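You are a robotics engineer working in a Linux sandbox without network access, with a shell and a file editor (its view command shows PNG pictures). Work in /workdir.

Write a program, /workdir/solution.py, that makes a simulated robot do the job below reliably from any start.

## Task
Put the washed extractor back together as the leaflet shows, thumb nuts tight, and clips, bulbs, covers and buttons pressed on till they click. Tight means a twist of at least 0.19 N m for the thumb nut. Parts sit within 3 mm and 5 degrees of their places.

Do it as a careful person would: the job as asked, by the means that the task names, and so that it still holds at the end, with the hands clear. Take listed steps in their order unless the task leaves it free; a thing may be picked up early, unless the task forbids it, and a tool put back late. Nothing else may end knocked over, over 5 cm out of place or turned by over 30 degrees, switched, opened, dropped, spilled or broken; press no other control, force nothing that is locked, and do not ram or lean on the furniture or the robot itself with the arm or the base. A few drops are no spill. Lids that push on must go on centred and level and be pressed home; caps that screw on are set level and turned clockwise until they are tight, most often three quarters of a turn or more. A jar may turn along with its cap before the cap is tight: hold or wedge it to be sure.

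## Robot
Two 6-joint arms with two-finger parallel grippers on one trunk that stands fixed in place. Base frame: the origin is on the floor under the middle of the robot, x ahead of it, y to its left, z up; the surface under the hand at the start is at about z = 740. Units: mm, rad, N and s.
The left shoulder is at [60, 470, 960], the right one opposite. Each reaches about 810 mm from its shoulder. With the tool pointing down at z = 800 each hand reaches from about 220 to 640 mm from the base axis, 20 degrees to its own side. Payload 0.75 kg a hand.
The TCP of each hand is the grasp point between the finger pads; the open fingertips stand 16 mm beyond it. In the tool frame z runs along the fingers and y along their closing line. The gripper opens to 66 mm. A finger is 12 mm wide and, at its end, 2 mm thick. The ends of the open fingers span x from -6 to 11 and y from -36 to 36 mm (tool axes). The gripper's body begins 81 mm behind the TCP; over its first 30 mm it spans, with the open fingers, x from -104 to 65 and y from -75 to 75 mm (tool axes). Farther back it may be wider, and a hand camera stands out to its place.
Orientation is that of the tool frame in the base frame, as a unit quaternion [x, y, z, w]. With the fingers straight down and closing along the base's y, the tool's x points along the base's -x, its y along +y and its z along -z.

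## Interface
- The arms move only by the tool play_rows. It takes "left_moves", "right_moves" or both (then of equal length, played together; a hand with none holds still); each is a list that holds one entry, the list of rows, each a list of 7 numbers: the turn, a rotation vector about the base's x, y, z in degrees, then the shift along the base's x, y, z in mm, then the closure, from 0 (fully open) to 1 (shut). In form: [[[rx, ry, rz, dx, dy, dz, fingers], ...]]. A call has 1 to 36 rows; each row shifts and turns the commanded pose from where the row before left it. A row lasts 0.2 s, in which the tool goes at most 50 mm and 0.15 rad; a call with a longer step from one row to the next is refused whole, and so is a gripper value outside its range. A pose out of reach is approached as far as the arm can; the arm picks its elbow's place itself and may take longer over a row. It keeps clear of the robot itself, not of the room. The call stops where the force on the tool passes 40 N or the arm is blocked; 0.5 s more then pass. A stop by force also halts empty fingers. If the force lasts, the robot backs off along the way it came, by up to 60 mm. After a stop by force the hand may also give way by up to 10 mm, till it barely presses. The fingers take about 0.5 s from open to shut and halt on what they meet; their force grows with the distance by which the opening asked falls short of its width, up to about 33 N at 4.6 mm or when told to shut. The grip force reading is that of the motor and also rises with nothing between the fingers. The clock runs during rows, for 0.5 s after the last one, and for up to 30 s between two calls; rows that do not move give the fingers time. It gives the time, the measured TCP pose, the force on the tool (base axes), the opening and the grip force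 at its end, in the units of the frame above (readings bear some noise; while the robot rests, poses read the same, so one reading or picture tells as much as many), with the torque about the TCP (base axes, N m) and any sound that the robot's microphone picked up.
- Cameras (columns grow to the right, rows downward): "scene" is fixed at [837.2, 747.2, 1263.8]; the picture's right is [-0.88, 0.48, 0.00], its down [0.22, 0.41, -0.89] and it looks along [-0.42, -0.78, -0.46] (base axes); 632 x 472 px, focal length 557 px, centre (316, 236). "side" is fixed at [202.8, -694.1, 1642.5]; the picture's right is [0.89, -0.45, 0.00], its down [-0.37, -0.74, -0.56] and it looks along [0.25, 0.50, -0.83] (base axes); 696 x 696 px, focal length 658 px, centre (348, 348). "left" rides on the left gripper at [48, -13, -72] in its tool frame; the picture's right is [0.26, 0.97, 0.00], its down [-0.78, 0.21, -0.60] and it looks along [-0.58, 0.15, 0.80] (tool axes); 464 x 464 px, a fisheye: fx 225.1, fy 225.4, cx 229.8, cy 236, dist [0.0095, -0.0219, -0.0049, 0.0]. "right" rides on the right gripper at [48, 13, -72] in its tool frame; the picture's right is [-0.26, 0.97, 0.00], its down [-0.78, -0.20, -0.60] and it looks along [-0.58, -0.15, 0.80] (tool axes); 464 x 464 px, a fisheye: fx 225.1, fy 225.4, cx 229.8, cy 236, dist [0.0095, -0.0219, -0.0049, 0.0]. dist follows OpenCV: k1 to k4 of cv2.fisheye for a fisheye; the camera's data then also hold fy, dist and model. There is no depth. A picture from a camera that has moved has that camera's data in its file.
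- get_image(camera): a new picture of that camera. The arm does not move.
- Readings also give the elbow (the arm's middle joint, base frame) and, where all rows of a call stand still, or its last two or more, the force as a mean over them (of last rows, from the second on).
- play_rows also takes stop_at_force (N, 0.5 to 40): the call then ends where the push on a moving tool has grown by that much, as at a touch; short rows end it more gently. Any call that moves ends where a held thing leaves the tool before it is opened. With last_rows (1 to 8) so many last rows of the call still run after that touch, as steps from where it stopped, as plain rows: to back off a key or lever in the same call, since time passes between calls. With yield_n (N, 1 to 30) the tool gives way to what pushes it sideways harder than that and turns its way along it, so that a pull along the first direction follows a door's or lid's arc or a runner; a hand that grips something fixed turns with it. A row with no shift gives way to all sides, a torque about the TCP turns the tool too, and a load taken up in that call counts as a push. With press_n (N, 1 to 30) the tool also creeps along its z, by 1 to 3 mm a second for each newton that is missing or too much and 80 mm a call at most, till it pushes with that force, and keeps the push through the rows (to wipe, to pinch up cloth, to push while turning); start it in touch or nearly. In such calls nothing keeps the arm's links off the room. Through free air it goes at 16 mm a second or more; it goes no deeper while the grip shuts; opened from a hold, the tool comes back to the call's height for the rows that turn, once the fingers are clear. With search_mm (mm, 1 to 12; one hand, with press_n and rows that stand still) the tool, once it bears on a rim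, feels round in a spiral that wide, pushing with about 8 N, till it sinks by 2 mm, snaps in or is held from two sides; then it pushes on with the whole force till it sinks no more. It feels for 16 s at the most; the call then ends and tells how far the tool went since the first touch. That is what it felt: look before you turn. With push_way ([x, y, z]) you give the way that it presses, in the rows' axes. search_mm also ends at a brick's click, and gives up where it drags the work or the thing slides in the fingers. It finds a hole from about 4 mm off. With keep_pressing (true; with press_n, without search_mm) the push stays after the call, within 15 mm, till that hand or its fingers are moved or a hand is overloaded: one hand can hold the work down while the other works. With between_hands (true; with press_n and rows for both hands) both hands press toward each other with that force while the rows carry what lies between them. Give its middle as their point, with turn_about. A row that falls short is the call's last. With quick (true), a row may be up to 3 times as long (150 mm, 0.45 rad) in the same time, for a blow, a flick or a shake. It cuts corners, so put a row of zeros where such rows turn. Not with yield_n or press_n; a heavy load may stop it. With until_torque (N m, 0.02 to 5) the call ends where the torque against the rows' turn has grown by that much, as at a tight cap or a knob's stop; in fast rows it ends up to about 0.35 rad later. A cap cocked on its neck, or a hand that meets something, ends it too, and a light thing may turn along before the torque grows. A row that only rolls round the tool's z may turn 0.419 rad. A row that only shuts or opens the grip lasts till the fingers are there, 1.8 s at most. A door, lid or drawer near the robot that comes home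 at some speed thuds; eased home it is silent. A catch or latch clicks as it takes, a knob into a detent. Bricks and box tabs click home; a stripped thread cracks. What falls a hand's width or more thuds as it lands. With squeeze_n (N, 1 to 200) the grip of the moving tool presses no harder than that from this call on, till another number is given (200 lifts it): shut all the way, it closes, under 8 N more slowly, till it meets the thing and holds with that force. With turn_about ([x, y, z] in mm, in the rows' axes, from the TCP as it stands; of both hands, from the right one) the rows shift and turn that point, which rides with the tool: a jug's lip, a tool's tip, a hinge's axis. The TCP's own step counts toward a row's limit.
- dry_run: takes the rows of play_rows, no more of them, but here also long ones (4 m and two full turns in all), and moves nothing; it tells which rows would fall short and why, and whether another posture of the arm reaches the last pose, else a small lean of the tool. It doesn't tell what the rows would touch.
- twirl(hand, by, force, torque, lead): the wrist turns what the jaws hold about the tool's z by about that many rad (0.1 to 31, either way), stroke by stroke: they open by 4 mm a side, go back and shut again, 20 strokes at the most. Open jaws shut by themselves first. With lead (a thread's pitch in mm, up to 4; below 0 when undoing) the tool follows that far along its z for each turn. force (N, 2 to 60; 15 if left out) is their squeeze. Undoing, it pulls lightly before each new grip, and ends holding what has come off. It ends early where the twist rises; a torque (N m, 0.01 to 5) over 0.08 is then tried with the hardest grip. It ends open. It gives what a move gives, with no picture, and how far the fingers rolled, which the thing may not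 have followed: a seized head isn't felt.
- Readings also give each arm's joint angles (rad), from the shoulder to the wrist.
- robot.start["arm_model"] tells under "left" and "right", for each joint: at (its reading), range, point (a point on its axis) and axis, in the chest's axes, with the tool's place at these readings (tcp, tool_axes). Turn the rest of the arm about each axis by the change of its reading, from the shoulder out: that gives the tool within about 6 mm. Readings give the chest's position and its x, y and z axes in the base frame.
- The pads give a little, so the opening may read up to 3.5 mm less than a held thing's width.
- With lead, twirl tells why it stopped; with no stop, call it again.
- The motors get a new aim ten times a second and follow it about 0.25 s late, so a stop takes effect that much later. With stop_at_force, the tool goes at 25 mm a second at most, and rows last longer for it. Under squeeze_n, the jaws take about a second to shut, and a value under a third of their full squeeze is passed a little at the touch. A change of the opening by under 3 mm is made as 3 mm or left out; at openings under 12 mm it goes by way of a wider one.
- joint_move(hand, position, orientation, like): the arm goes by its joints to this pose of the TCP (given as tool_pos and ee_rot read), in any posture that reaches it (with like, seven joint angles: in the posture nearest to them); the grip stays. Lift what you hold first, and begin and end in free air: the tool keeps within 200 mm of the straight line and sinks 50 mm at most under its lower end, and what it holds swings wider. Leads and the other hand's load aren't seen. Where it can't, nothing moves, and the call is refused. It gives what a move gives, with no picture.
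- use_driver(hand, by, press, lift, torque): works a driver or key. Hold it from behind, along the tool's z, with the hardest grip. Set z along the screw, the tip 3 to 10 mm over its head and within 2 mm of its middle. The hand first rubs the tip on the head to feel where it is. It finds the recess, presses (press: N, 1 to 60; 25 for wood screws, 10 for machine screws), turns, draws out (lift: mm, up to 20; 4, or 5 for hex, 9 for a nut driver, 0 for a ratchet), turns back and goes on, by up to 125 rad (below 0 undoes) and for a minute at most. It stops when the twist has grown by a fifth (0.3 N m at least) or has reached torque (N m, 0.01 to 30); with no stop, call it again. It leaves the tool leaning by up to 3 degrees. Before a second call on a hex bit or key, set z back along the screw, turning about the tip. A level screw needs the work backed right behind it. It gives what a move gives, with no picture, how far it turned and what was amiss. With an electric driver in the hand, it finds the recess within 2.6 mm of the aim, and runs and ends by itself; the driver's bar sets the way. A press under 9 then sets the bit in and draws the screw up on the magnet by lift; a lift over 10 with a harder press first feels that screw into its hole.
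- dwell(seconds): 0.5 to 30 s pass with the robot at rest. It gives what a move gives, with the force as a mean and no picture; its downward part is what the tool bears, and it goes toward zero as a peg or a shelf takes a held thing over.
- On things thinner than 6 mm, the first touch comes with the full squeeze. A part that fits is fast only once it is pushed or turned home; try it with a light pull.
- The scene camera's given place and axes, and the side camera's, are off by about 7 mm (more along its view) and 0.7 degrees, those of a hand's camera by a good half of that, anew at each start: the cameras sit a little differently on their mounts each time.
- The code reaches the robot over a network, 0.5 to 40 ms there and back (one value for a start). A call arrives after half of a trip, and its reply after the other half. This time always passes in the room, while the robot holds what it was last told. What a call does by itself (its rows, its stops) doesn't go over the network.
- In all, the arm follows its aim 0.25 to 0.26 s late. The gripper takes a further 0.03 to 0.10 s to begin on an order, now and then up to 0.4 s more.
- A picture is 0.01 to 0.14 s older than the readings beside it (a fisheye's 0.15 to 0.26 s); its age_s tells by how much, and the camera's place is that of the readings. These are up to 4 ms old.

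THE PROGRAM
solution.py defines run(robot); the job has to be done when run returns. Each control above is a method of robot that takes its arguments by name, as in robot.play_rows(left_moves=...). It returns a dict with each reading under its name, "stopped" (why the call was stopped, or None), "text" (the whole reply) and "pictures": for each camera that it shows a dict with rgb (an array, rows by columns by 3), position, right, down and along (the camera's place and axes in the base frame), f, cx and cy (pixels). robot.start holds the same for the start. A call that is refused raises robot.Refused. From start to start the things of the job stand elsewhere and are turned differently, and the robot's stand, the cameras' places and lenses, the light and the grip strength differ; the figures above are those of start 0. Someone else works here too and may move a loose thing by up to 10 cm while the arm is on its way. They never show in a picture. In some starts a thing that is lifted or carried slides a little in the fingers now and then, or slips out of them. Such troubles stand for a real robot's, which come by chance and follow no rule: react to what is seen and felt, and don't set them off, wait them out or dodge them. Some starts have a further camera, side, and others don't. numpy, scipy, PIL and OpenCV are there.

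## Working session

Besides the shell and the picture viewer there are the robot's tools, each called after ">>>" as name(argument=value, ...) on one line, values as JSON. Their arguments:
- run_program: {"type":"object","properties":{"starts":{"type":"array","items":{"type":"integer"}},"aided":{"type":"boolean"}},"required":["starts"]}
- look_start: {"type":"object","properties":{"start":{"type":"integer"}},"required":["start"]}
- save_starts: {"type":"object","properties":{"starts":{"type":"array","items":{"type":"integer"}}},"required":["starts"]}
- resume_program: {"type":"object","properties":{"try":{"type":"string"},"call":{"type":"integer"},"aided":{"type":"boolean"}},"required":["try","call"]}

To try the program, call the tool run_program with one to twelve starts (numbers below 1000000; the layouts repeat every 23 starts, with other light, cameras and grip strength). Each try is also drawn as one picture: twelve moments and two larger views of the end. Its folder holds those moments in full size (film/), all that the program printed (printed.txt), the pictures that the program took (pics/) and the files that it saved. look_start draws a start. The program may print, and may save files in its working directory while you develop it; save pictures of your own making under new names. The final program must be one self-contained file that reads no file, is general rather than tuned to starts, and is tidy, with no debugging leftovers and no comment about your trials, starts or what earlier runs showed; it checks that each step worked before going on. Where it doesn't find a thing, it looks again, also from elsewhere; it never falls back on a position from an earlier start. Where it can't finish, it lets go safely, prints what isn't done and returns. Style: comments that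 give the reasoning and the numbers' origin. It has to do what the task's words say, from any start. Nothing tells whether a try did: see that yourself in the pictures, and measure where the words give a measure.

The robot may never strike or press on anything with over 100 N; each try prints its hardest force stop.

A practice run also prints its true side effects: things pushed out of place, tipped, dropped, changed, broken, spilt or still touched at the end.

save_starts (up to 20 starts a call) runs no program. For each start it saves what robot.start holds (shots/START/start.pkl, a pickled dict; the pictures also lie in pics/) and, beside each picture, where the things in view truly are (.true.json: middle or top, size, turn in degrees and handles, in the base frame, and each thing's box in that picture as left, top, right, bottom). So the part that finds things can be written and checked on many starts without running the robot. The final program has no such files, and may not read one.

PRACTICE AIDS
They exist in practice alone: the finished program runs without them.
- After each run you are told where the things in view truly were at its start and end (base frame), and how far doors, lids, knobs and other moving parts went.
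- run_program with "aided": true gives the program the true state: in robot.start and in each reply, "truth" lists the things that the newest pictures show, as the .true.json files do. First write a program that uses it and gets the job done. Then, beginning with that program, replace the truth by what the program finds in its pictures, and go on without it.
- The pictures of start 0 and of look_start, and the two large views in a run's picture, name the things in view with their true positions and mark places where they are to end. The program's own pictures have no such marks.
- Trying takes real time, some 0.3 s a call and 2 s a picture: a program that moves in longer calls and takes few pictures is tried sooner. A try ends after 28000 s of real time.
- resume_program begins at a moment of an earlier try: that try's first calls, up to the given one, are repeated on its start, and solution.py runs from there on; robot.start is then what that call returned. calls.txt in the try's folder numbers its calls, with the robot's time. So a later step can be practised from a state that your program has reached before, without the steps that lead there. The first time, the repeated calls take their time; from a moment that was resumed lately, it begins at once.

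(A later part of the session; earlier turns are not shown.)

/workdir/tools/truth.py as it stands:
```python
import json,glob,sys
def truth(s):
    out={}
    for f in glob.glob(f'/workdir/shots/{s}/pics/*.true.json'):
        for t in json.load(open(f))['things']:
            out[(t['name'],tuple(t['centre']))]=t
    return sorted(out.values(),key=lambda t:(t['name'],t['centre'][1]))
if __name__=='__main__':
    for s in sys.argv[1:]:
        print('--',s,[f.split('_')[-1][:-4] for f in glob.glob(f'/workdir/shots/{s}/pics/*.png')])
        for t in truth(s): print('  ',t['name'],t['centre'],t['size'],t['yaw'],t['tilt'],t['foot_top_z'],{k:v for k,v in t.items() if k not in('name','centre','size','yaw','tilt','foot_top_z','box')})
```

```bash
cd /workdir; ls runs/003_start0 runs/003_start0/pics | head -30; head -c 6000 runs/003_start0/printed.txt | cut -c1-700; head -5 runs/003_start0/calls.txt | cut -c1-300; tail -8 runs/003_start0/calls.txt | cut -c1-400
```

```text
runs/003_start0:
calls.txt
film
film.png
log.pkl
pics
printed.txt
solution.py

runs/003_start0/pics:
000_left.json
000_left.png
000_right.json
000_right.png
000_scene.json
000_scene.png
000_side.json
000_side.png
002_right.json
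002_right.png
004_right.json
004_right.png
006_right.json
006_right.png
009_right.json
009_right.png
011_right.json
011_right.png
013_right.json
013_right.png
['Refused', 'start']
[{'name': 'countertop extractor', 'centre': [480.0, -145.0, 773.0], 'size': [360.0, 226.0, 66.0], 'yaw': -91.0, 'tilt': 0, 'foot_top_z': [740.0, 806.0]}, {'name': 'fan impeller', 'centre': [352.0, 250.0, 758.0], 'size': [100.0, 100.0, 28.0], 'yaw': -90.0, 'tilt': 0, 'foot_top_z': [744.0, 772.0]}, {'name': 'fan guard', 'centre': [387.0, -522.0, 754.0], 'size': [114.0, 152.0, 20.0], 'yaw': -90.0, 'tilt': 0, 'foot_top_z': [744.0, 764.0]}, {'name': 'charcoal filter', 'centre': [570.0, 250.0, 755.0], 'size': [68.0, 110.0, 23.0], 'yaw': -90.0, 'tilt': 0, 'foot_top_z': [744.0, 767.0]}, {'name': 'grease filter', 'centre': [570.0, 135.0, 755.0], 'size': [80.0, 110.0, 22.0], 'yaw': -90.0, 'tilt': 0, '
right cmd [400, -145, 950] got [398.1, -145.8, 953.4] rot err [ 0.46  0.11 -0.11] F [-3.0, -1.7, 0.9] None [] 1.6 0.74
time_s: 1.6
left_tool_pos: [359.4, 212.0, 1015.0]
left_ee_rot: [0.001, 1.0, 0.007, -0.01]
left_wrist_force: [-2.8, 1.4, -1.5]
left_mean force: [-2.04, 1.73, -1.27]
left_wrist_torque: [-0.03, -0.05, 0.07]
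left_width: 66.1
left_grip_force: 0.2
left_joint angles: [0.71, 0.143, 0.0, 1.539, 0.002, 1.482, 0.707]
left_elbow: [136.9, 404.0, 1248.0]
right_tool_pos: [398.1, -145.8, 953.4]
right_ee_rot: [0.001, 1.0, 0.004, -0.001]
right_wrist_force: [-3.0, -1.7, 0.9]
right_mean force: [-1.57, -1.18, 0.86]
right_wrist_torque: [-0.13, 0.01, -0.06]
right_width: 66.1
right_grip_force: 0.0
right_joint angles: [0.763, 0.408, 0.0, 1.358, 0.005, 1.372, 0.763]
right_elbow: [185.9, -350.2, 1212.0]
right joints allow a turn about the tool's z of: [2.269, -3.665]
chest position: [-0.1, 0.1, 959.9]
chest axes: [[1.0, 0.0, 0.0], [0.0, 1.0, 0.0], [0.0, 0.0, 1.0]]
pic right 0.71 None
taken
dict_keys(['stopped', 'text', 'taken', 'truth', 'pictures'])
right cmd [480, -145, 900] got [478.2, -145.6, 899.9] rot err [ 0.11  0.46 -0.23] F [-8.9, -6.9, -1.3] None [] 3.1 0.81
pic right 0.68 None
right cmd [480, -145, 850] got [480.2, -144.4, 854.7] rot err [ 0.57 -0.11 -0.23] F [0.9, 1.3, 2.7] None [] 4.4 0.84
pic right 0.66 None
right cmd [420, -145, 850] got [419.3, -147.7, 844.1] rot err [-0.34  0.92  0.23] F [6.7, 5.1, -2.6] None [] 5.7 1.24
pic right 0.86 None
right cmd [420, -260, 850] got [417.2, -259.7, 847.6] rot err [ 0.23  0.8  -0.23] F [5.6, 4.2, -2.1] None [] 7.4 1.4
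pic right 0.68 None
right cmd [420, -40, 850] got [417.5, -44.7, 850.0] rot err [-0.11  0.34  0.23] F [-7.5, -8.0, -0.6] None [] 9.8 1.44
pic right 0.68 None
right cmd [480, -145, 880] got [478.4, -146.5, 868.5] rot err [-0.08  2.2  -0.1 ] F [8.1, 6.9, -1.7] None [] 12.5 1.49
pic right 0.86 None
right cmd [480, -145, 880] got [478.7, -149.9, 869.5] rot err [-1.42  0.46  0.18] F [4.5, 2.5, -1.2] None [] 16.6 2.12
pic right 0.7 None
right cmd [480, -260, 850] got [477.8, -260.5, 843.6] rot err [ 0.11  0.8  -0.23] F [6.0, 3.4, -2.2] None [] 18.9 1.14
pic right 0.69 None
right cmd [540, -145, 850] got [536.7, -149.8, 848.8] rot err [-0.    0.46  0.23] F [-11.0, -7.9, -0.4] None [] 20.6 0.83
pic right 0.62 None
right cmd [390, -427, 820] got [387.7, -425.9, 822.4] rot err [0.8  0.34 0.23] F [4.5, 1.0, -2.2] None [] 23.6 1.44
pic right 0.67 None
right cmd [390, -522, 820] got [383.7, -520.6, 822.5] rot err [1.15 0.46 0.11] F [-3.3, 1.3, -1.3] None [] 25.1 1.17
pic right 0.89 None
right cmd [570, -460, 830] got [564.5, -461.9, 830.8] rot err [1.03 0.46 0.11] F [-8.7, -0.3, 0.3] None [] 27.2 0.99
pic right 0.64 None
right cmd [286, -337, 800] got [285.5, -339.4, 805.8] rot err [0.57 0.   0.11] F [4.7, 1.0, -3.1] None [] 29.9 1.25
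pic right 0.69 None
right cmd [286, -337, 950] got [283.0, -339.7, 950.1] rot err [0.23 0.57 0.11] F [1.0, -1.5, -4.4] None [] 31.8 0.96
pic right 0.84 None
left cmd [352, 250, 850] got [351.9, 249.4, 857.6] rot err [-0.57 -0.57 -0.23] F [0.3, -0.8, 2.3] None [] 33.8 1.74
pic left 0.68 None
left cmd [462, 260, 830] got [456.3, 262.7, 832.4] rot err [-0.23  0.34 -0.23] F [-5.5, 2.6, 1.1] None [] 35.5 1.9
pic left 0.72 None
left cmd [349, 96, 830] got [346.9, 101.9, 829.2] rot err [ 0.11  0.11 -0.34] F [-3.9, 6.7, 1.3] None [] 37.6 1.23
pic left 0.84 None
left cmd [378, 376, 800] got [374.3, 376.1, 801.4] rot err [-0.46  0.46 -0.  ] F [5.4, -1.4, -2.4] None [] 40.3 2.11
pic left 0.64 None
left cmd [430, 100, 850] got [426.7, 103.7, 849.5] rot err [ 0.11  0.23 -0.34] F [-7.1, 7.3, -0.8] None [] 43.0 1.18
pic left 0.75 None
left cmd [480, -30, 850] g
1 1.6 s play_rows
2 1.6 s get_image
3 3.1 s play_rows
4 3.1 s get_image
5 4.4 s play_rows
37 40.3 s play_rows
38 40.3 s get_image
39 43.0 s play_rows
40 43.0 s get_image
41 44.6 s play_rows
42 44.6 s get_image
43 47.3 s play_rows
44 47.3 s get_image
```

View /workdir/runs/003_start0/film.png

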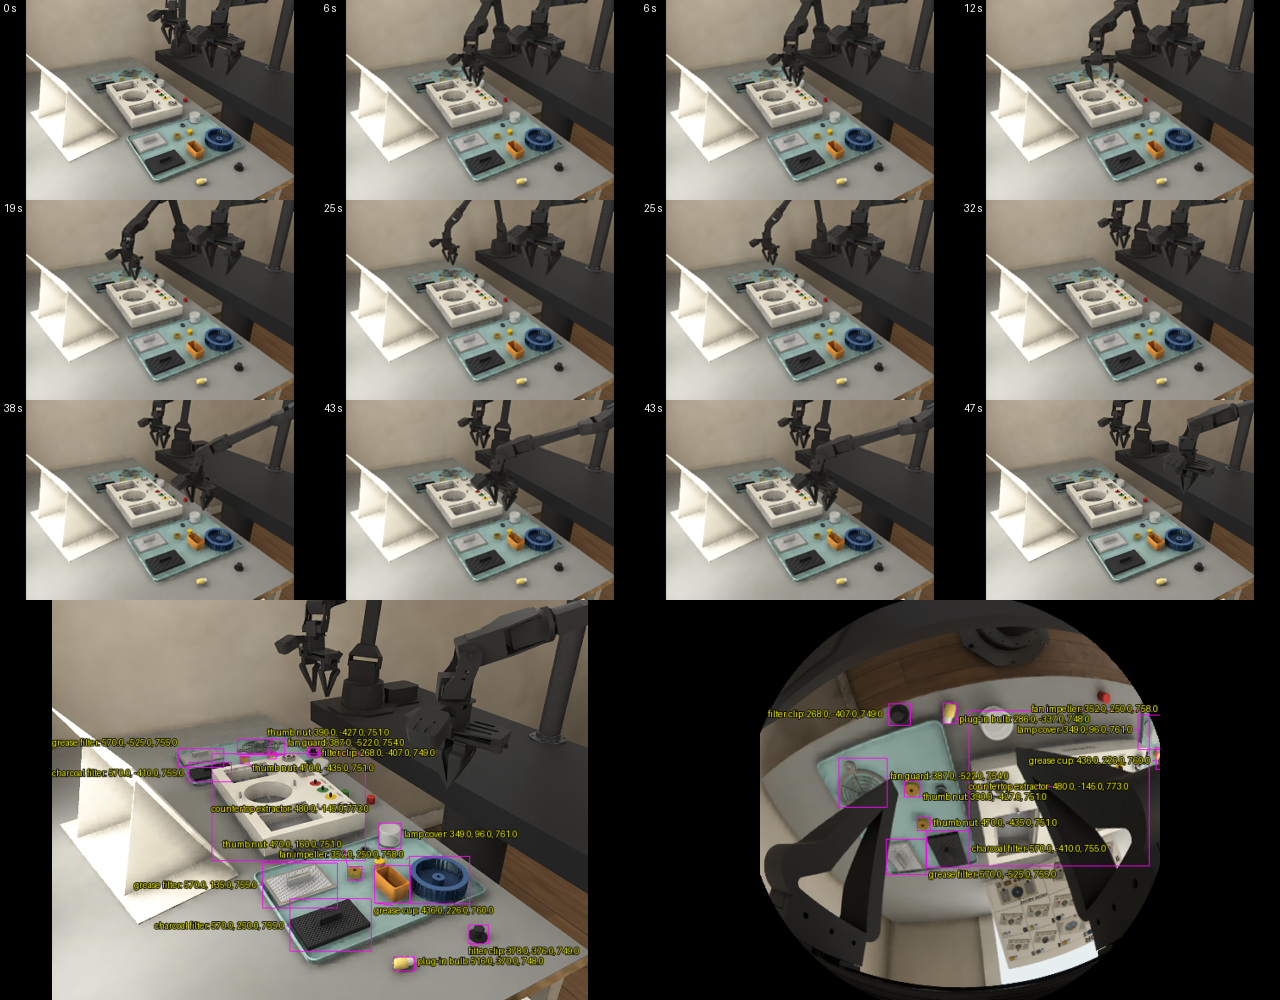

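```bash
cd /workdir; cat > tools/mont.py <<'E'
import cv2,numpy as np,sys,os
def mont(files,out,cols=3,size=640,crop=None):
    t=[]
    for f in files:
        im=cv2.imread(f) if isinstance(f,str) else f
        if crop: im=im[crop[1]:crop[3],crop[0]:crop[2]]
        im=cv2.resize(im,(size,int(size*im.shape[0]/im.shape[1])),interpolation=cv2.INTER_CUBIC)
        if isinstance(f,str): cv2.putText(im,os.path.basename(f)[:-4],(5,20),0,.6,(0,0,255),2)
        t.append(im)
    h=max(a.shape[0] for a in t)
    t=[np.pad(a,((0,h-a.shape[0]),(0,0),(0,0))) for a in t]
    while len(t)%cols: t.append(np.zeros_like(t[0]))
    cv2.imwrite(out,np.vstack([np.hstack(t[i:i+cols]) for i in range(0,len(t),cols)]))
if __name__=='__main__':
    mont(sys.argv[4:],sys.argv[1],int(sys.argv[2]),int(sys.argv[3]))
E
ls runs/003_start0/pics/*.png | tr '\n' ' ' | sed 's#runs/003_start0/pics/##g'; cd runs/003_start0/pics; python3 ../../../tools/mont.py /workdir/v/a.png 3 640 $(ls *_right.png | sed -n '2,7p')
```

```text
000_left.png 000_right.png 000_scene.png 000_side.png 002_right.png 004_right.png 006_right.png 009_right.png 011_right.png 013_right.png 016_right.png 018_right.png 021_right.png 023_right.png 025_right.png 028_right.png 030_right.png 032_right.png 035_right.png 037_left.png 039_left.png 042_left.png 044_left.png 047_left.png 049_left.png 051_left.png 
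```

View /workdir/v/a.png

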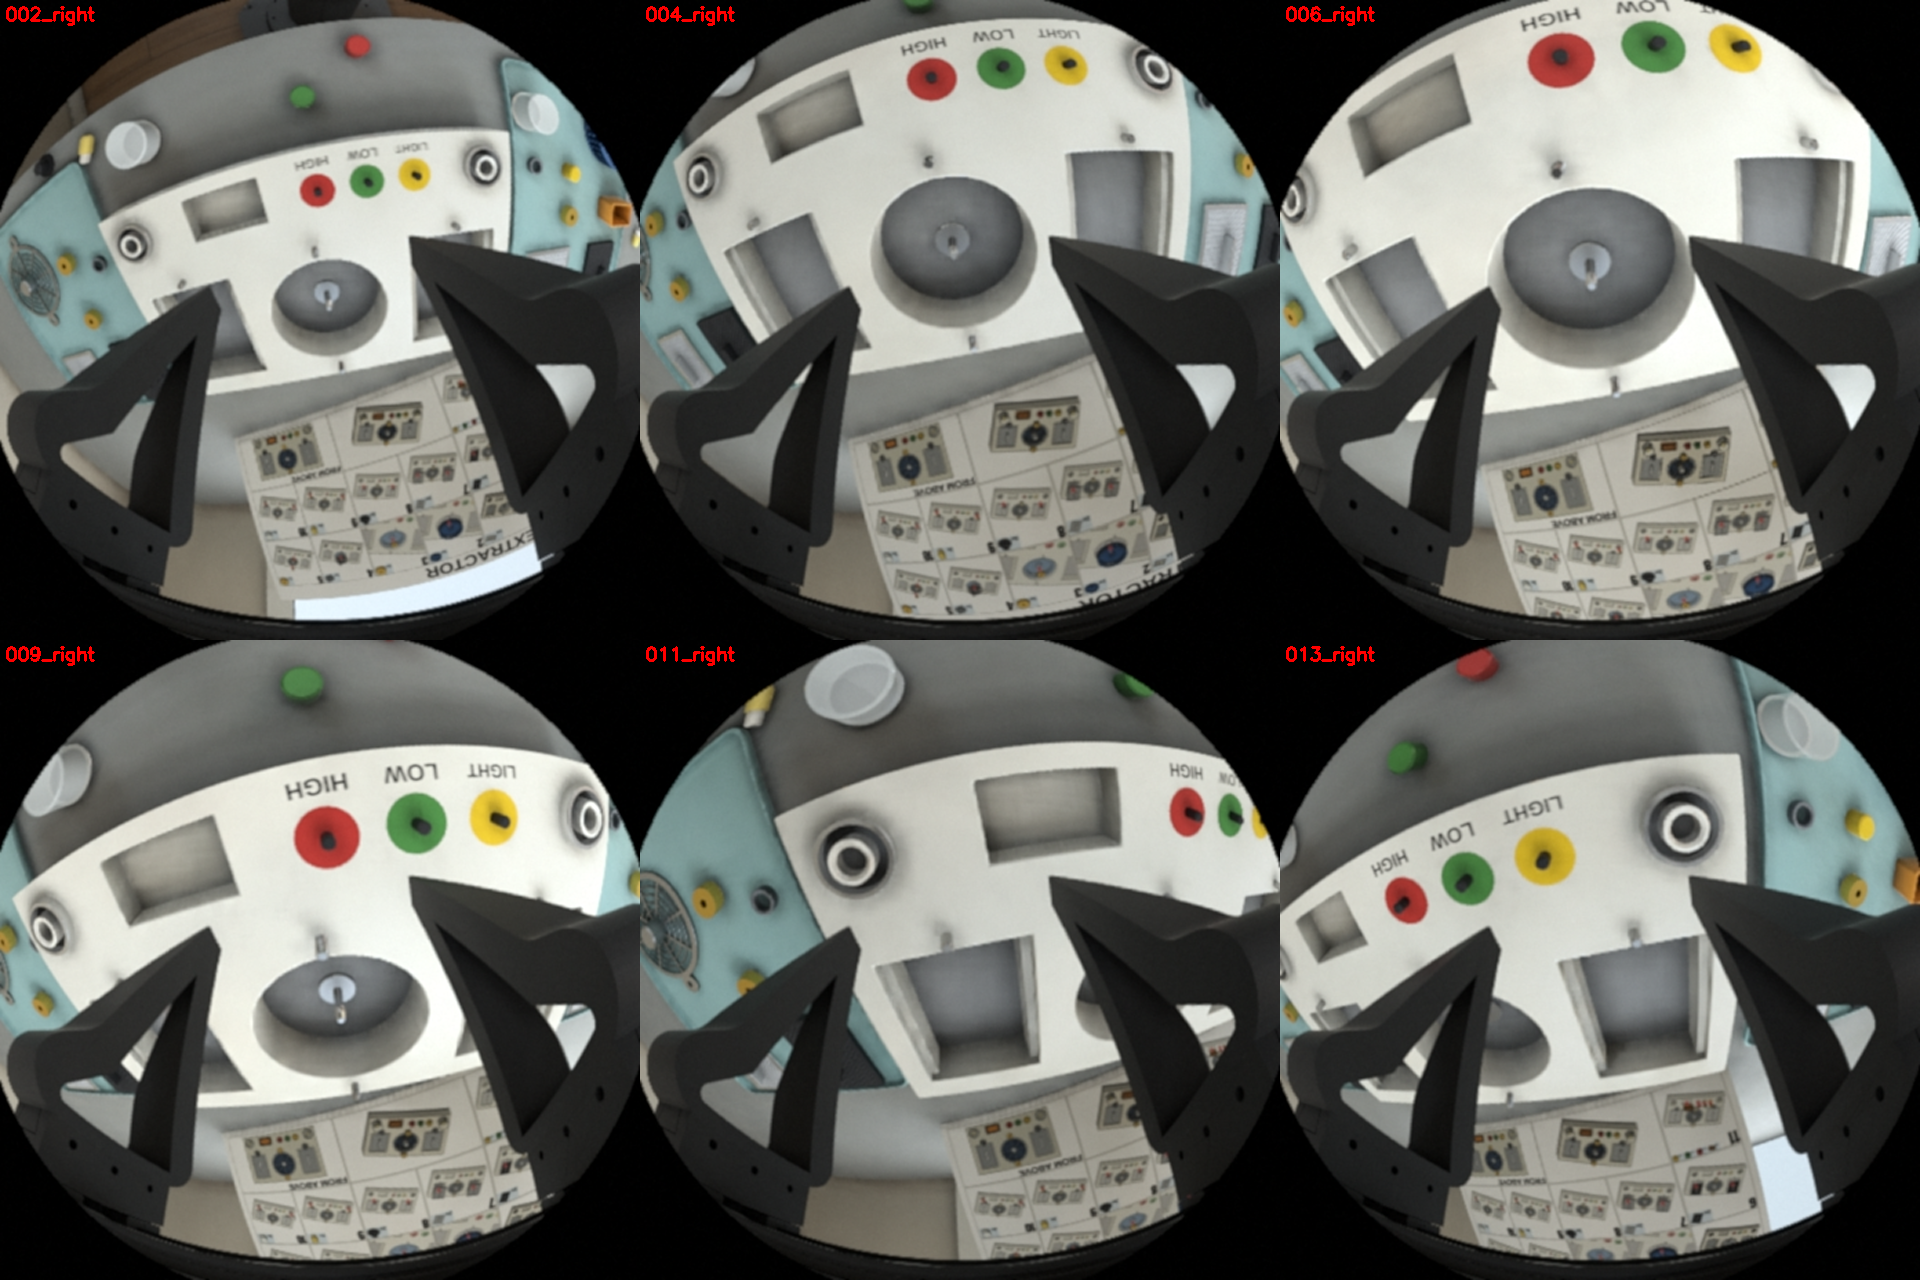

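```bash
cd /workdir/runs/003_start0/pics; python3 ../../../tools/mont.py /workdir/v/a.png 3 640 025_right.png 028_right.png 030_right.png 032_right.png 037_left.png 039_left.png 042_left.png 044_left.png 051_left.png
```

```text
(no output)
```

View /workdir/v/a.png

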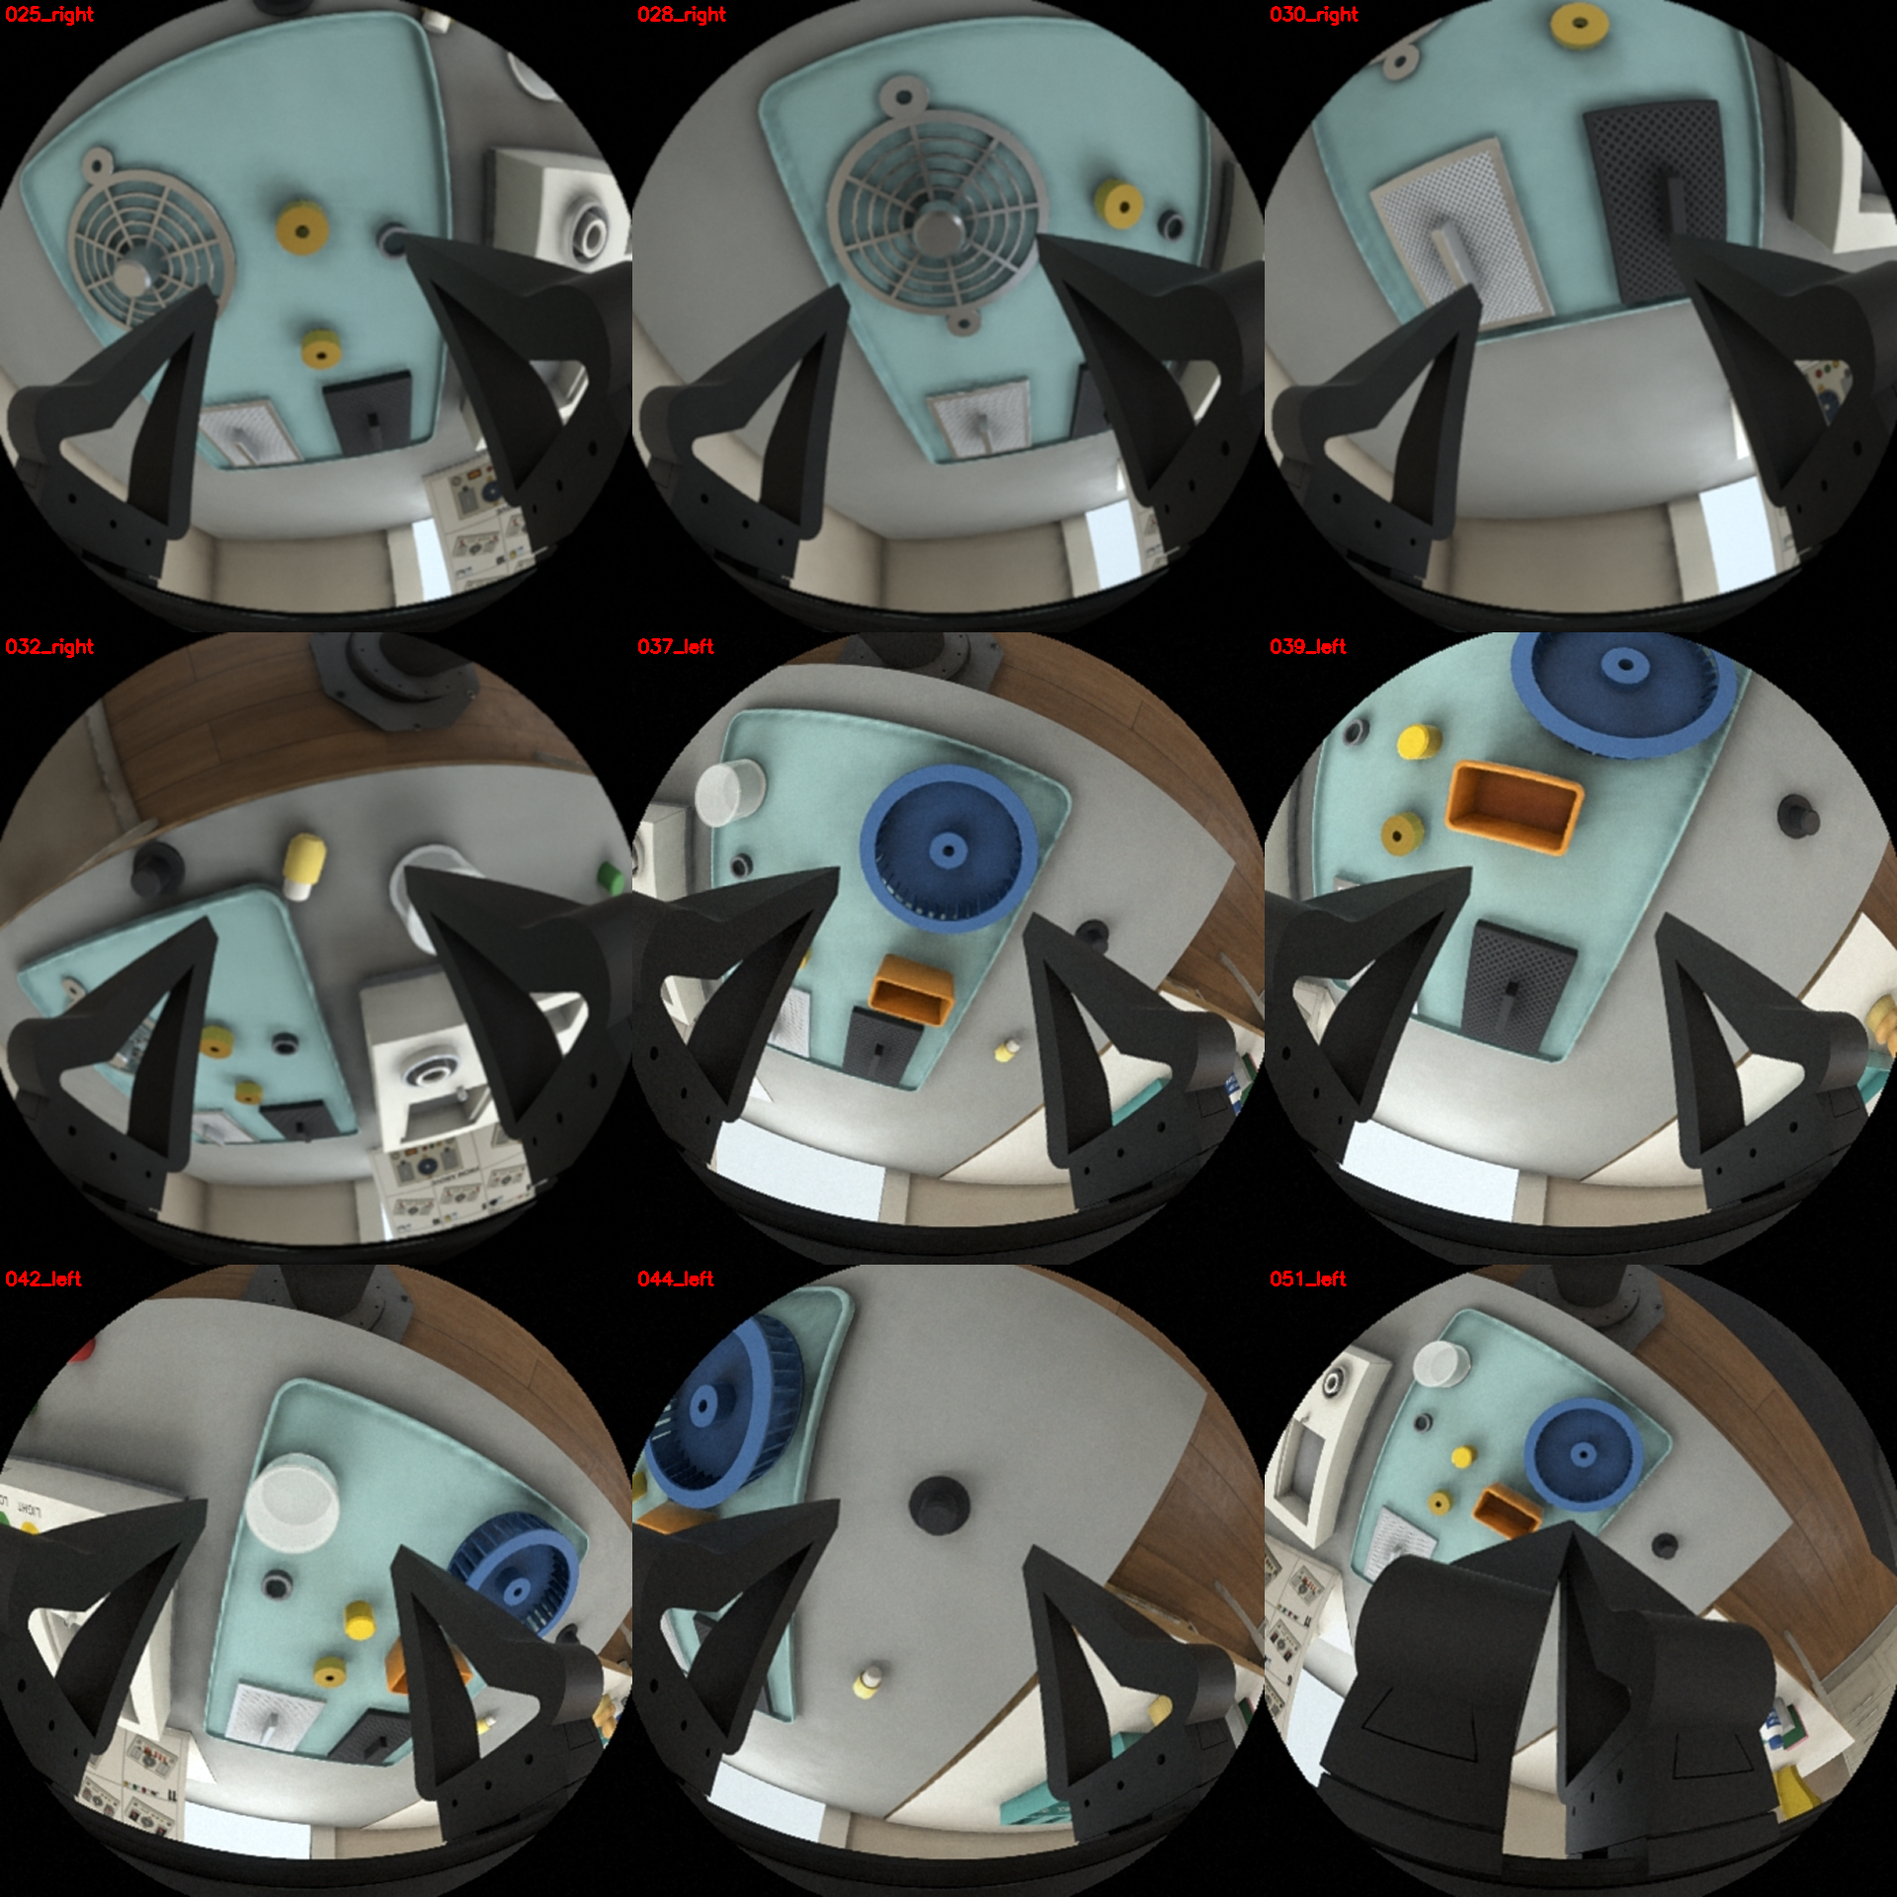

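```bash
cd /workdir
python3 - <<'E'
import sys,pickle; sys.path.insert(0,'tools')
from truth import truth
import numpy as np
np.set_printoptions(suppress=True,precision=2,linewidth=200)
T={'hub':(0,33),'far':(0,98),'near':(0,-32),'wL':(-120,35),'wR':(120,35),'sockL':(-148,-80),'sockR':(148,-80),'red':(-13,-80),'cup':(60,-80)}
print('   ',list(T))
for s in range(23):
    b=[t for t in truth(s) if t['name'].startswith('counter')][0]
    a=np.radians(b['yaw']); R=np.array([[np.cos(a),-np.sin(a)],[np.sin(a),np.cos(a)]])
    o=''
    for k,v in T.items():
        p=R@v+b['centre'][:2]
        o+=' %3d/%3d'%(np.hypot(p[0]-60,p[1]-470),np.hypot(p[0]-60,p[1]+470))
    print('%2d'%s,o)
for s in (0,5):
    d=pickle.load(open(f'shots/{s}/start.pkl','rb'))
    for h in('left','right'):
        m=d['arm_model'][h]; P=np.array(m['point'])
        print(np.linalg.norm(np.diff(np.vstack([P,m['tcp']]),axis=0),axis=1),d['chest position'],m['point'][0],m['axis'][0])
for s in range(23):
    d=pickle.load(open(f'shots/{s}/start.pkl','rb'))
    c=d['pictures']
    print(s,d['chest position'],d['left_tool_pos'],d['right_tool_pos'],[(c[h]['f'],c[h]['cx'],c[h]['cy'],c[h]['rgb'].shape[0],list(c[h]['dist'][:3].round(3).tolist())) for h in('left',)],c['left']['f']==c['right']['f'],c['scene']['position'])
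E
```

```text
    ['hub', 'far', 'near', 'wL', 'wR', 'sockL', 'sockR', 'red', 'cup']
 0  764/557 805/610 726/506 674/637 863/496 578/585 832/381 690/480 754/431
 1  629/647 677/690 585/607 553/744 720/561 446/711 679/461 544/592 604/530
 2  717/644 763/694 673/597 638/730 808/573 532/683 766/463 633/574 692/520
 3  702/587 744/637 663/540 614/674 800/516 516/629 769/405 626/518 690/463
 4  633/647 679/693 590/606 553/742 726/566 448/705 688/462 550/588 611/529
 5  709/577 750/628 671/530 620/664 808/508 522/618 777/396 634/508 698/453
 6  633/647 679/693 590/606 553/742 726/566 448/705 688/462 550/588 611/529
 7  819/550 859/608 783/495 726/620 920/504 633/557 892/386 748/464 812/423
 8  635/588 581/633 691/546 579/507 705/682 679/402 812/648 728/508 763/570
 9  798/600 840/656 759/545 709/672 896/548 612/609 863/431 722/515 785/472
10  705/656 752/706 662/608 626/742 797/585 521/694 755/474 621/586 681/532
11  599/697 647/743 555/655 523/791 691/616 415/753 651/512 515/637 575/578
12  675/681 725/726 627/638 605/774 760/600 494/736 710/496 584/620 639/561
13  635/718 686/763 586/676 566/812 719/636 455/773 670/533 544/658 599/599
14  719/579 760/631 681/530 628/663 819/514 532/614 789/400 645/506 710/454
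15  670/611 714/659 630/567 585/702 766/535 484/661 732/428 592/547 654/490
16  668/682 717/730 622/637 593/772 757/605 485/729 712/498 581/617 639/561
17  798/602 838/659 761/546 707/671 898/555 612/605 869/437 725/514 789/474
18  720/579 764/628 679/533 636/668 816/506 535/625 779/397 641/512 702/457
19  762/544 803/597 724/495 672/627 861/482 576/577 830/368 688/470 751/419
20  733/665 781/716 688/617 657/749 823/597 550/699 778/485 647/593 705/541
21  727/580 770/630 687/533 641/667 823/510 541/621 788/399 649/511 711/456
22  800/613 842/670 762/558 712/683 899/564 614/619 866/446 725/527 788/485
[ 48.     0.   305.9  199.98 100.05 104.72  95.02] [-0.1, 0.1, 959.9] [60.0, 470.0, -48.0] [0.0, 0.0, -1.0]
[ 48.1    0.   305.84 200.04 100.01 104.72  95.02] [-0.1, 0.1, 959.9] [60.0, -470.0, -48.1] [0.0, 0.0, 1.0]
[ 48.     0.   305.83 200.04  99.97 104.73  95.02] [-0.1, -0.0, 960.0] [60.0, 470.0, -48.0] [0.0, 0.0, -1.0]
[ 48.1    0.   305.8  200.   100.04 104.73  95.02] [-0.1, -0.0, 960.0] [60.0, -470.0, -48.1] [0.0, 0.0, 1.0]
0 [-0.1, 0.1, 959.9] [359.8, 211.9, 1014.9] [329.2, -127.7, 1014.8] [(225.1, 229.8, 236.0, 464, [0.01, -0.022, -0.005])] True [ 837.2  747.2 1263.8]
1 [0.1, 0.0, 960.0] [375.7, 302.1, 1035.7] [284.3, -46.8, 1052.8] [(225.1, 229.8, 236.0, 464, [0.01, -0.022, -0.005])] True [ 559.3 1001.  1256.1]
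2 [-0.1, 0.3, 959.9] [357.0, 217.8, 1048.9] [265.2, -115.0, 1062.7] [(225.1, 229.8, 236.0, 464, [0.01, -0.022, -0.005])] True [ 487.4  870.1 1317. ]
3 [0.1, -0.1, 960.0] [344.2, 237.8, 1042.9] [274.4, -88.4, 1079.0] [(225.1, 229.8, 236.0, 464, [0.01, -0.022, -0.005])] True [ 855.8  812.6 1234. ]
4 [0.0, -0.1, 960.0] [420.4, 286.3, 1041.3] [345.9, -63.5, 1022.6] [(225.1, 229.8, 236.0, 464, [0.01, -0.022, -0.005])] True [ 657.3  932.4 1179.5]
5 [-0.1, -0.0, 960.0] [377.0, 179.0, 968.4] [379.8, -171.6, 989.4] [(225.1, 229.8, 236.0, 464, [0.01, -0.022, -0.005])] True [ 693.8 1258.  1275.8]
6 [0.0, 0.1, 960.2] [405.7, 298.7, 1047.4] [350.5, -21.4, 966.0] [(225.1, 229.8, 236.0, 464, [0.01, -0.022, -0.005])] True [ 238.6  995.9 1207.1]
7 [-0.1, -0.0, 960.0] [325.8, 137.3, 1036.3] [313.3, -164.3, 1086.1] [(225.1, 229.8, 236.0, 464, [0.01, -0.022, -0.005])] True [ 390.7  835.7 1081.6]
8 [0.1, 0.0, 960.1] [342.4, 240.9, 1091.8] [341.4, -86.1, 968.5] [(225.1, 229.8, 236.0, 464, [0.01, -0.022, -0.005])] True [ 306.9  996.2 1225.2]
9 [-0.2, -0.1, 959.9] [314.0, 163.7, 1074.0] [330.7, -123.6, 993.5] [(225.1, 229.8, 236.0, 464, [0.01, -0.022, -0.005])] True [  99.4  794.8 1287.6]
10 [-0.0, 0.1, 960.0] [316.5, 157.8, 1039.8] [342.9, -77.7, 967.1] [(225.1, 229.8, 236.0, 464, [0.01, -0.022, -0.005])] True [  91.7  925.1 1117.6]
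11 [-0.2, 0.0, 959.8] [346.1, 402.3, 1017.2] [286.4, 13.9, 966.2] [(225.1, 229.8, 236.0, 464, [0.01, -0.022, -0.005])] True [ 161.4 1039.5 1192.7]
12 [0.1, -0.0, 960.0] [305.4, 180.2, 1095.7] [284.4, -46.1, 1046.2] [(225.1, 229.8, 236.0, 464, [0.01, -0.022, -0.005])] True [ 639.1 1036.1 1125.3]
13 [0.1, 0.0, 959.9] [311.1, 169.3, 1097.5] [342.6, -79.9, 967.6] [(225.1, 229.8, 236.0, 464, [0.01, -0.022, -0.005])] True [  28.   927.7 1147.9]
14 [0.1, -0.2, 960.2] [259.9, 130.0, 1089.2] [328.8, -129.5, 1044.1] [(225.1, 229.8, 236.0, 464, [0.01, -0.022, -0.005])] True [ 139.4  852.1 1332.6]
15 [-0.2, -0.0, 959.9] [308.2, 174.4, 1084.5] [343.3, -74.8, 967.1] [(225.1, 229.8, 236.0, 464, [0.01, -0.022, -0.005])] True [  55.  1236.2 1385.1]
16 [0.3, -0.1, 960.1] [385.4, 364.4, 1018.7] [344.9, -69.1, 966.8] [(225.1, 229.8, 236.0, 464, [0.01, -0.022, -0.005])] True [ 185.4  997.1 1137.5]
17 [-0.0, 0.0, 960.1] [339.7, 97.7, 1002.5] [329.2, -127.7, 1006.6] [(225.1, 229.8, 236.0, 464, [0.01, -0.022, -0.005])] True [ 193.3  790.6 1297.2]
18 [-0.1, -0.0, 960.0] [310.1, 172.1, 1087.7] [329.2, -128.3, 1010.3] [(225.1, 229.8, 236.0, 464, [0.01, -0.022, -0.005])] True [ 232.  1204.1 1414.8]
19 [0.2, 0.1, 959.9] [286.7, 38.2, 1046.6] [448.4, -374.9, 1019.2] [(225.1, 229.8, 236.0, 464, [0.01, -0.022, -0.005])] True [ 562.5  828.9 1158.7]
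20 [-0.1, -0.1, 960.2] [396.3, 304.4, 1009.7] [339.6, -91.5, 1036.5] [(225.1, 229.8, 236.0, 464, [0.01, -0.022, -0.005])] True [ 306.   960.1 1305.2]
21 [-0.1, 0.1, 960.2] [327.4, 131.7, 992.5] [331.2, -121.7, 1051.2] [(225.1, 229.8, 236.0, 464, [0.01, -0.022, -0.005])] True [  12.3 1169.1 1290.8]
22 [-0.1, -0.1, 959.9] [326.2, 137.1, 988.8] [259.3, -127.9, 1085.7] [(225.1, 229.8, 236.0, 464, [0.01, -0.022, -0.005])] True [ 121.6  753.3 1140.1]
```

```bash
cd /workdir; mkdir -p dev; cat > dev/kin.py <<'E'
import numpy as np
from scipy.spatial.transform import Rotation as Rot
SIDE={'left':-1,'right':1}
UP,FORE,HAND,BEND=305.85,300.05,199.75,0.1965
def Rx(a): c,s=np.cos(a),np.sin(a); return np.array([[1,0,0],[0,c,-s],[0,s,c]])
def Ry(a): c,s=np.cos(a),np.sin(a); return np.array([[c,0,s],[0,1,0],[-s,0,c]])
def Rz(a): c,s=np.cos(a),np.sin(a); return np.array([[c,-s,0],[s,c,0],[0,0,1]])
def rv(R): return Rot.from_matrix(R).as_rotvec()
def ex(v): return Rot.from_rotvec(v).as_matrix()
def pose(R=None,p=(0,0,0)):
    T=np.eye(4); T[:3,3]=p
    if R is not None: T[:3,:3]=R
    return T
def inv(T): return pose(T[:3,:3].T,-T[:3,:3].T@T[:3,3])
def shoulder(h): return np.array([60.,-470.*SIDE[h],960.])
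def fk(h,q,jac=False):
    s=SIDE[h]; S=shoulder(h)
    A=Rz(s*q[0]); E=S+A@Ry(q[1]+BEND)[:,2]*UP
    B=A@Ry(q[1]+q[2]); W=E+B[:,2]*FORE
    C=B@Rz(s*q[3]); D=C@Ry(q[4]); R=D@Rz(s*q[5]); p=W+R[:,2]*HAND
    T=pose(R,p)
    if not jac: return T
    ax=np.array([s*A[:,2],A[:,1],A[:,1],s*B[:,2],C[:,1],s*R[:,2]]); at=np.array([S,S,E,W,W,W])
    return T,np.vstack([np.cross(ax,p-at).T,ax.T]),at
def ik(h,T):
    s=SIDE[h]; R=T[:3,:3]; w=T[:3,3]-R[:,2]*HAND-shoulder(h)
    d=np.linalg.norm(w); az=np.arctan2(w[1],w[0])
    if d>UP+FORE: return None
    e=np.arccos((d*d-UP*UP-FORE*FORE)/(2*UP*FORE))
    a=np.arctan2(np.hypot(w[0],w[1]),w[2])-np.arctan2(FORE*np.sin(e),UP+FORE*np.cos(e))
    M=(Rz(az)@Ry(a+e)).T@R
    return np.array([s*az,a-BEND,e+BEND,s*np.arctan2(M[1,2],M[0,2]),np.arccos(np.clip(M[2,2],-1,1)),s*np.arctan2(M[2,1],-M[2,0])])
def toolR(yaw,tilt=0): return Rz(yaw)@Ry(np.pi-tilt)
def joints(r,h): return np.delete(np.array(r[h+'_joint angles']),2)
def read(r,h): return pose(Rot.from_quat(r[h+'_ee_rot']).as_matrix(),r[h+'_tool_pos'])
E
python3 - <<'E'
import sys,pickle; sys.path.insert(0,'dev')
from kin import *
np.set_printoptions(suppress=True,precision=4,linewidth=200)
for s in (0,5,9,19):
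    d=pickle.load(open(f'shots/{s}/start.pkl','rb'))
    for h in('left','right'):
        q=np.delete(d['arm_model'][h]['at'],2); T=fk(h,q)
        print((T[:3,3]-d['arm_model'][h]['tcp']-[0,0,960]).round(2),np.abs(T[:3,:3].T-d['arm_model'][h]['tool_axes']).max().round(4),np.abs(ik(h,T)-q).max().round(5),ik(h,read(d,h))-joints(d,h))
E
cat > solution.py <<'E'
import sys,os,time,pickle
print(os.getcwd(),os.path.exists('/workdir/dev/kin.py'),os.cpu_count(),time.time())
E
cat dev/kin.py >> solution.py; cat >> solution.py <<'E'
def run(robot):
    st=robot.start
    b=[t for t in st['truth'] if t['name'].startswith('counter')][0]; c=np.array(b['centre'])
    cmd={h:read(st,h) for h in SIDE}; log=[]
    rng=np.random.default_rng(int(c[0]))
    def go(h,T,g=0,still=2):
        d=T[:3,3]-cmd[h][:3,3]; w=rv(T[:3,:3]@cmd[h][:3,:3].T)
        n=int(max(np.ceil(np.linalg.norm(d)/40),np.ceil(np.linalg.norm(w)/0.14),1))
        rows=[list(np.degrees(w)/n)+list(d/n)+[g]]*n+[[0,0,0,0,0,0,g]]*still
        r=robot.play_rows(**{h+'_moves':[rows]}); cmd[h]=T
        if r['stopped'] or 'short' in r['text']: print(r['text'])
        r.pop('truth',None)
        log.append(dict(h=h,cmd=T,r=r)); return r
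    def pic(h):
        r=robot.get_image(camera=h); log[-1]['pic']=r['pictures'][h]
    go('left',pose(toolR(0),[300,400,1000]))
    for h in('right','left'):
        k=0
        while k<16:
            p=np.array([rng.uniform(300,c[0]+90),c[1]+rng.uniform(-200,200),rng.uniform(865,930)])
            az=np.arctan2(*(p-shoulder(h))[1::-1])
            T=pose(toolR(az+rng.uniform(-1.0,1.0),rng.uniform(0,0.7)),p); q=ik(h,T)
            if q is None or q[2]<0.45 or abs(q[3])>1.2: continue
            go(h,T); pic(h); k+=1
        if h=='right':
            for ax in range(3):
                for d in (2,2,2,2,-2,-2,-2,-2,-2,-2,-2,-2):
                    T=T.copy(); T[ax,3]+=d; go(h,T)
            pic(h)
            print(robot.dry_run(right_moves=[[[0,0,0,400,0,0,0]]])['text'])
            go(h,pose(toolR(0),[300,-450,1000]))
    pickle.dump(dict(log=log,body=b,start=st),open('log.pkl','wb'))
    print(time.time())
E
```

```text
[ 0.14 -0.09 -0.06] 0.0008 0.0 [ 0.0009 -0.0005  0.0003 -0.0002 -0.001   0.0019]
[ 0.06  0.17 -0.06] 0.0007 0.0 [-0.0008 -0.0012  0.0017  0.0003  0.0007  0.0012]
[ 0.03 -0.09 -0.12] 0.0009 0.0 [ 0.0011 -0.0016  0.0011 -0.001  -0.0003  0.0013]
[ 0.11  0.12 -0.09] 0.0009 0.0 [ 0.0012 -0.0011  0.002  -0.0008  0.0013  0.0013]
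[ 0.07 -0.2  -0.06] 0.0008 0.0 [ 0.0002 -0.0023  0.002  -0.0015 -0.0009  0.0003]
[ 0.06  0.14 -0.11] 0.0008 0.0 [-0.0005 -0.002  -0.0008 -0.0001  0.0002 -0.0005]
[ 0.07 -0.09 -0.06] 0.0008 0.0 [-0.0002 -0.0002  0.001  -0.0007 -0.0009  0.0011]
[ 0.09  0.05 -0.06] 0.0008 0.0 [-0.0003  0.     -0.      0.0009  0.0004  0.0018]
```

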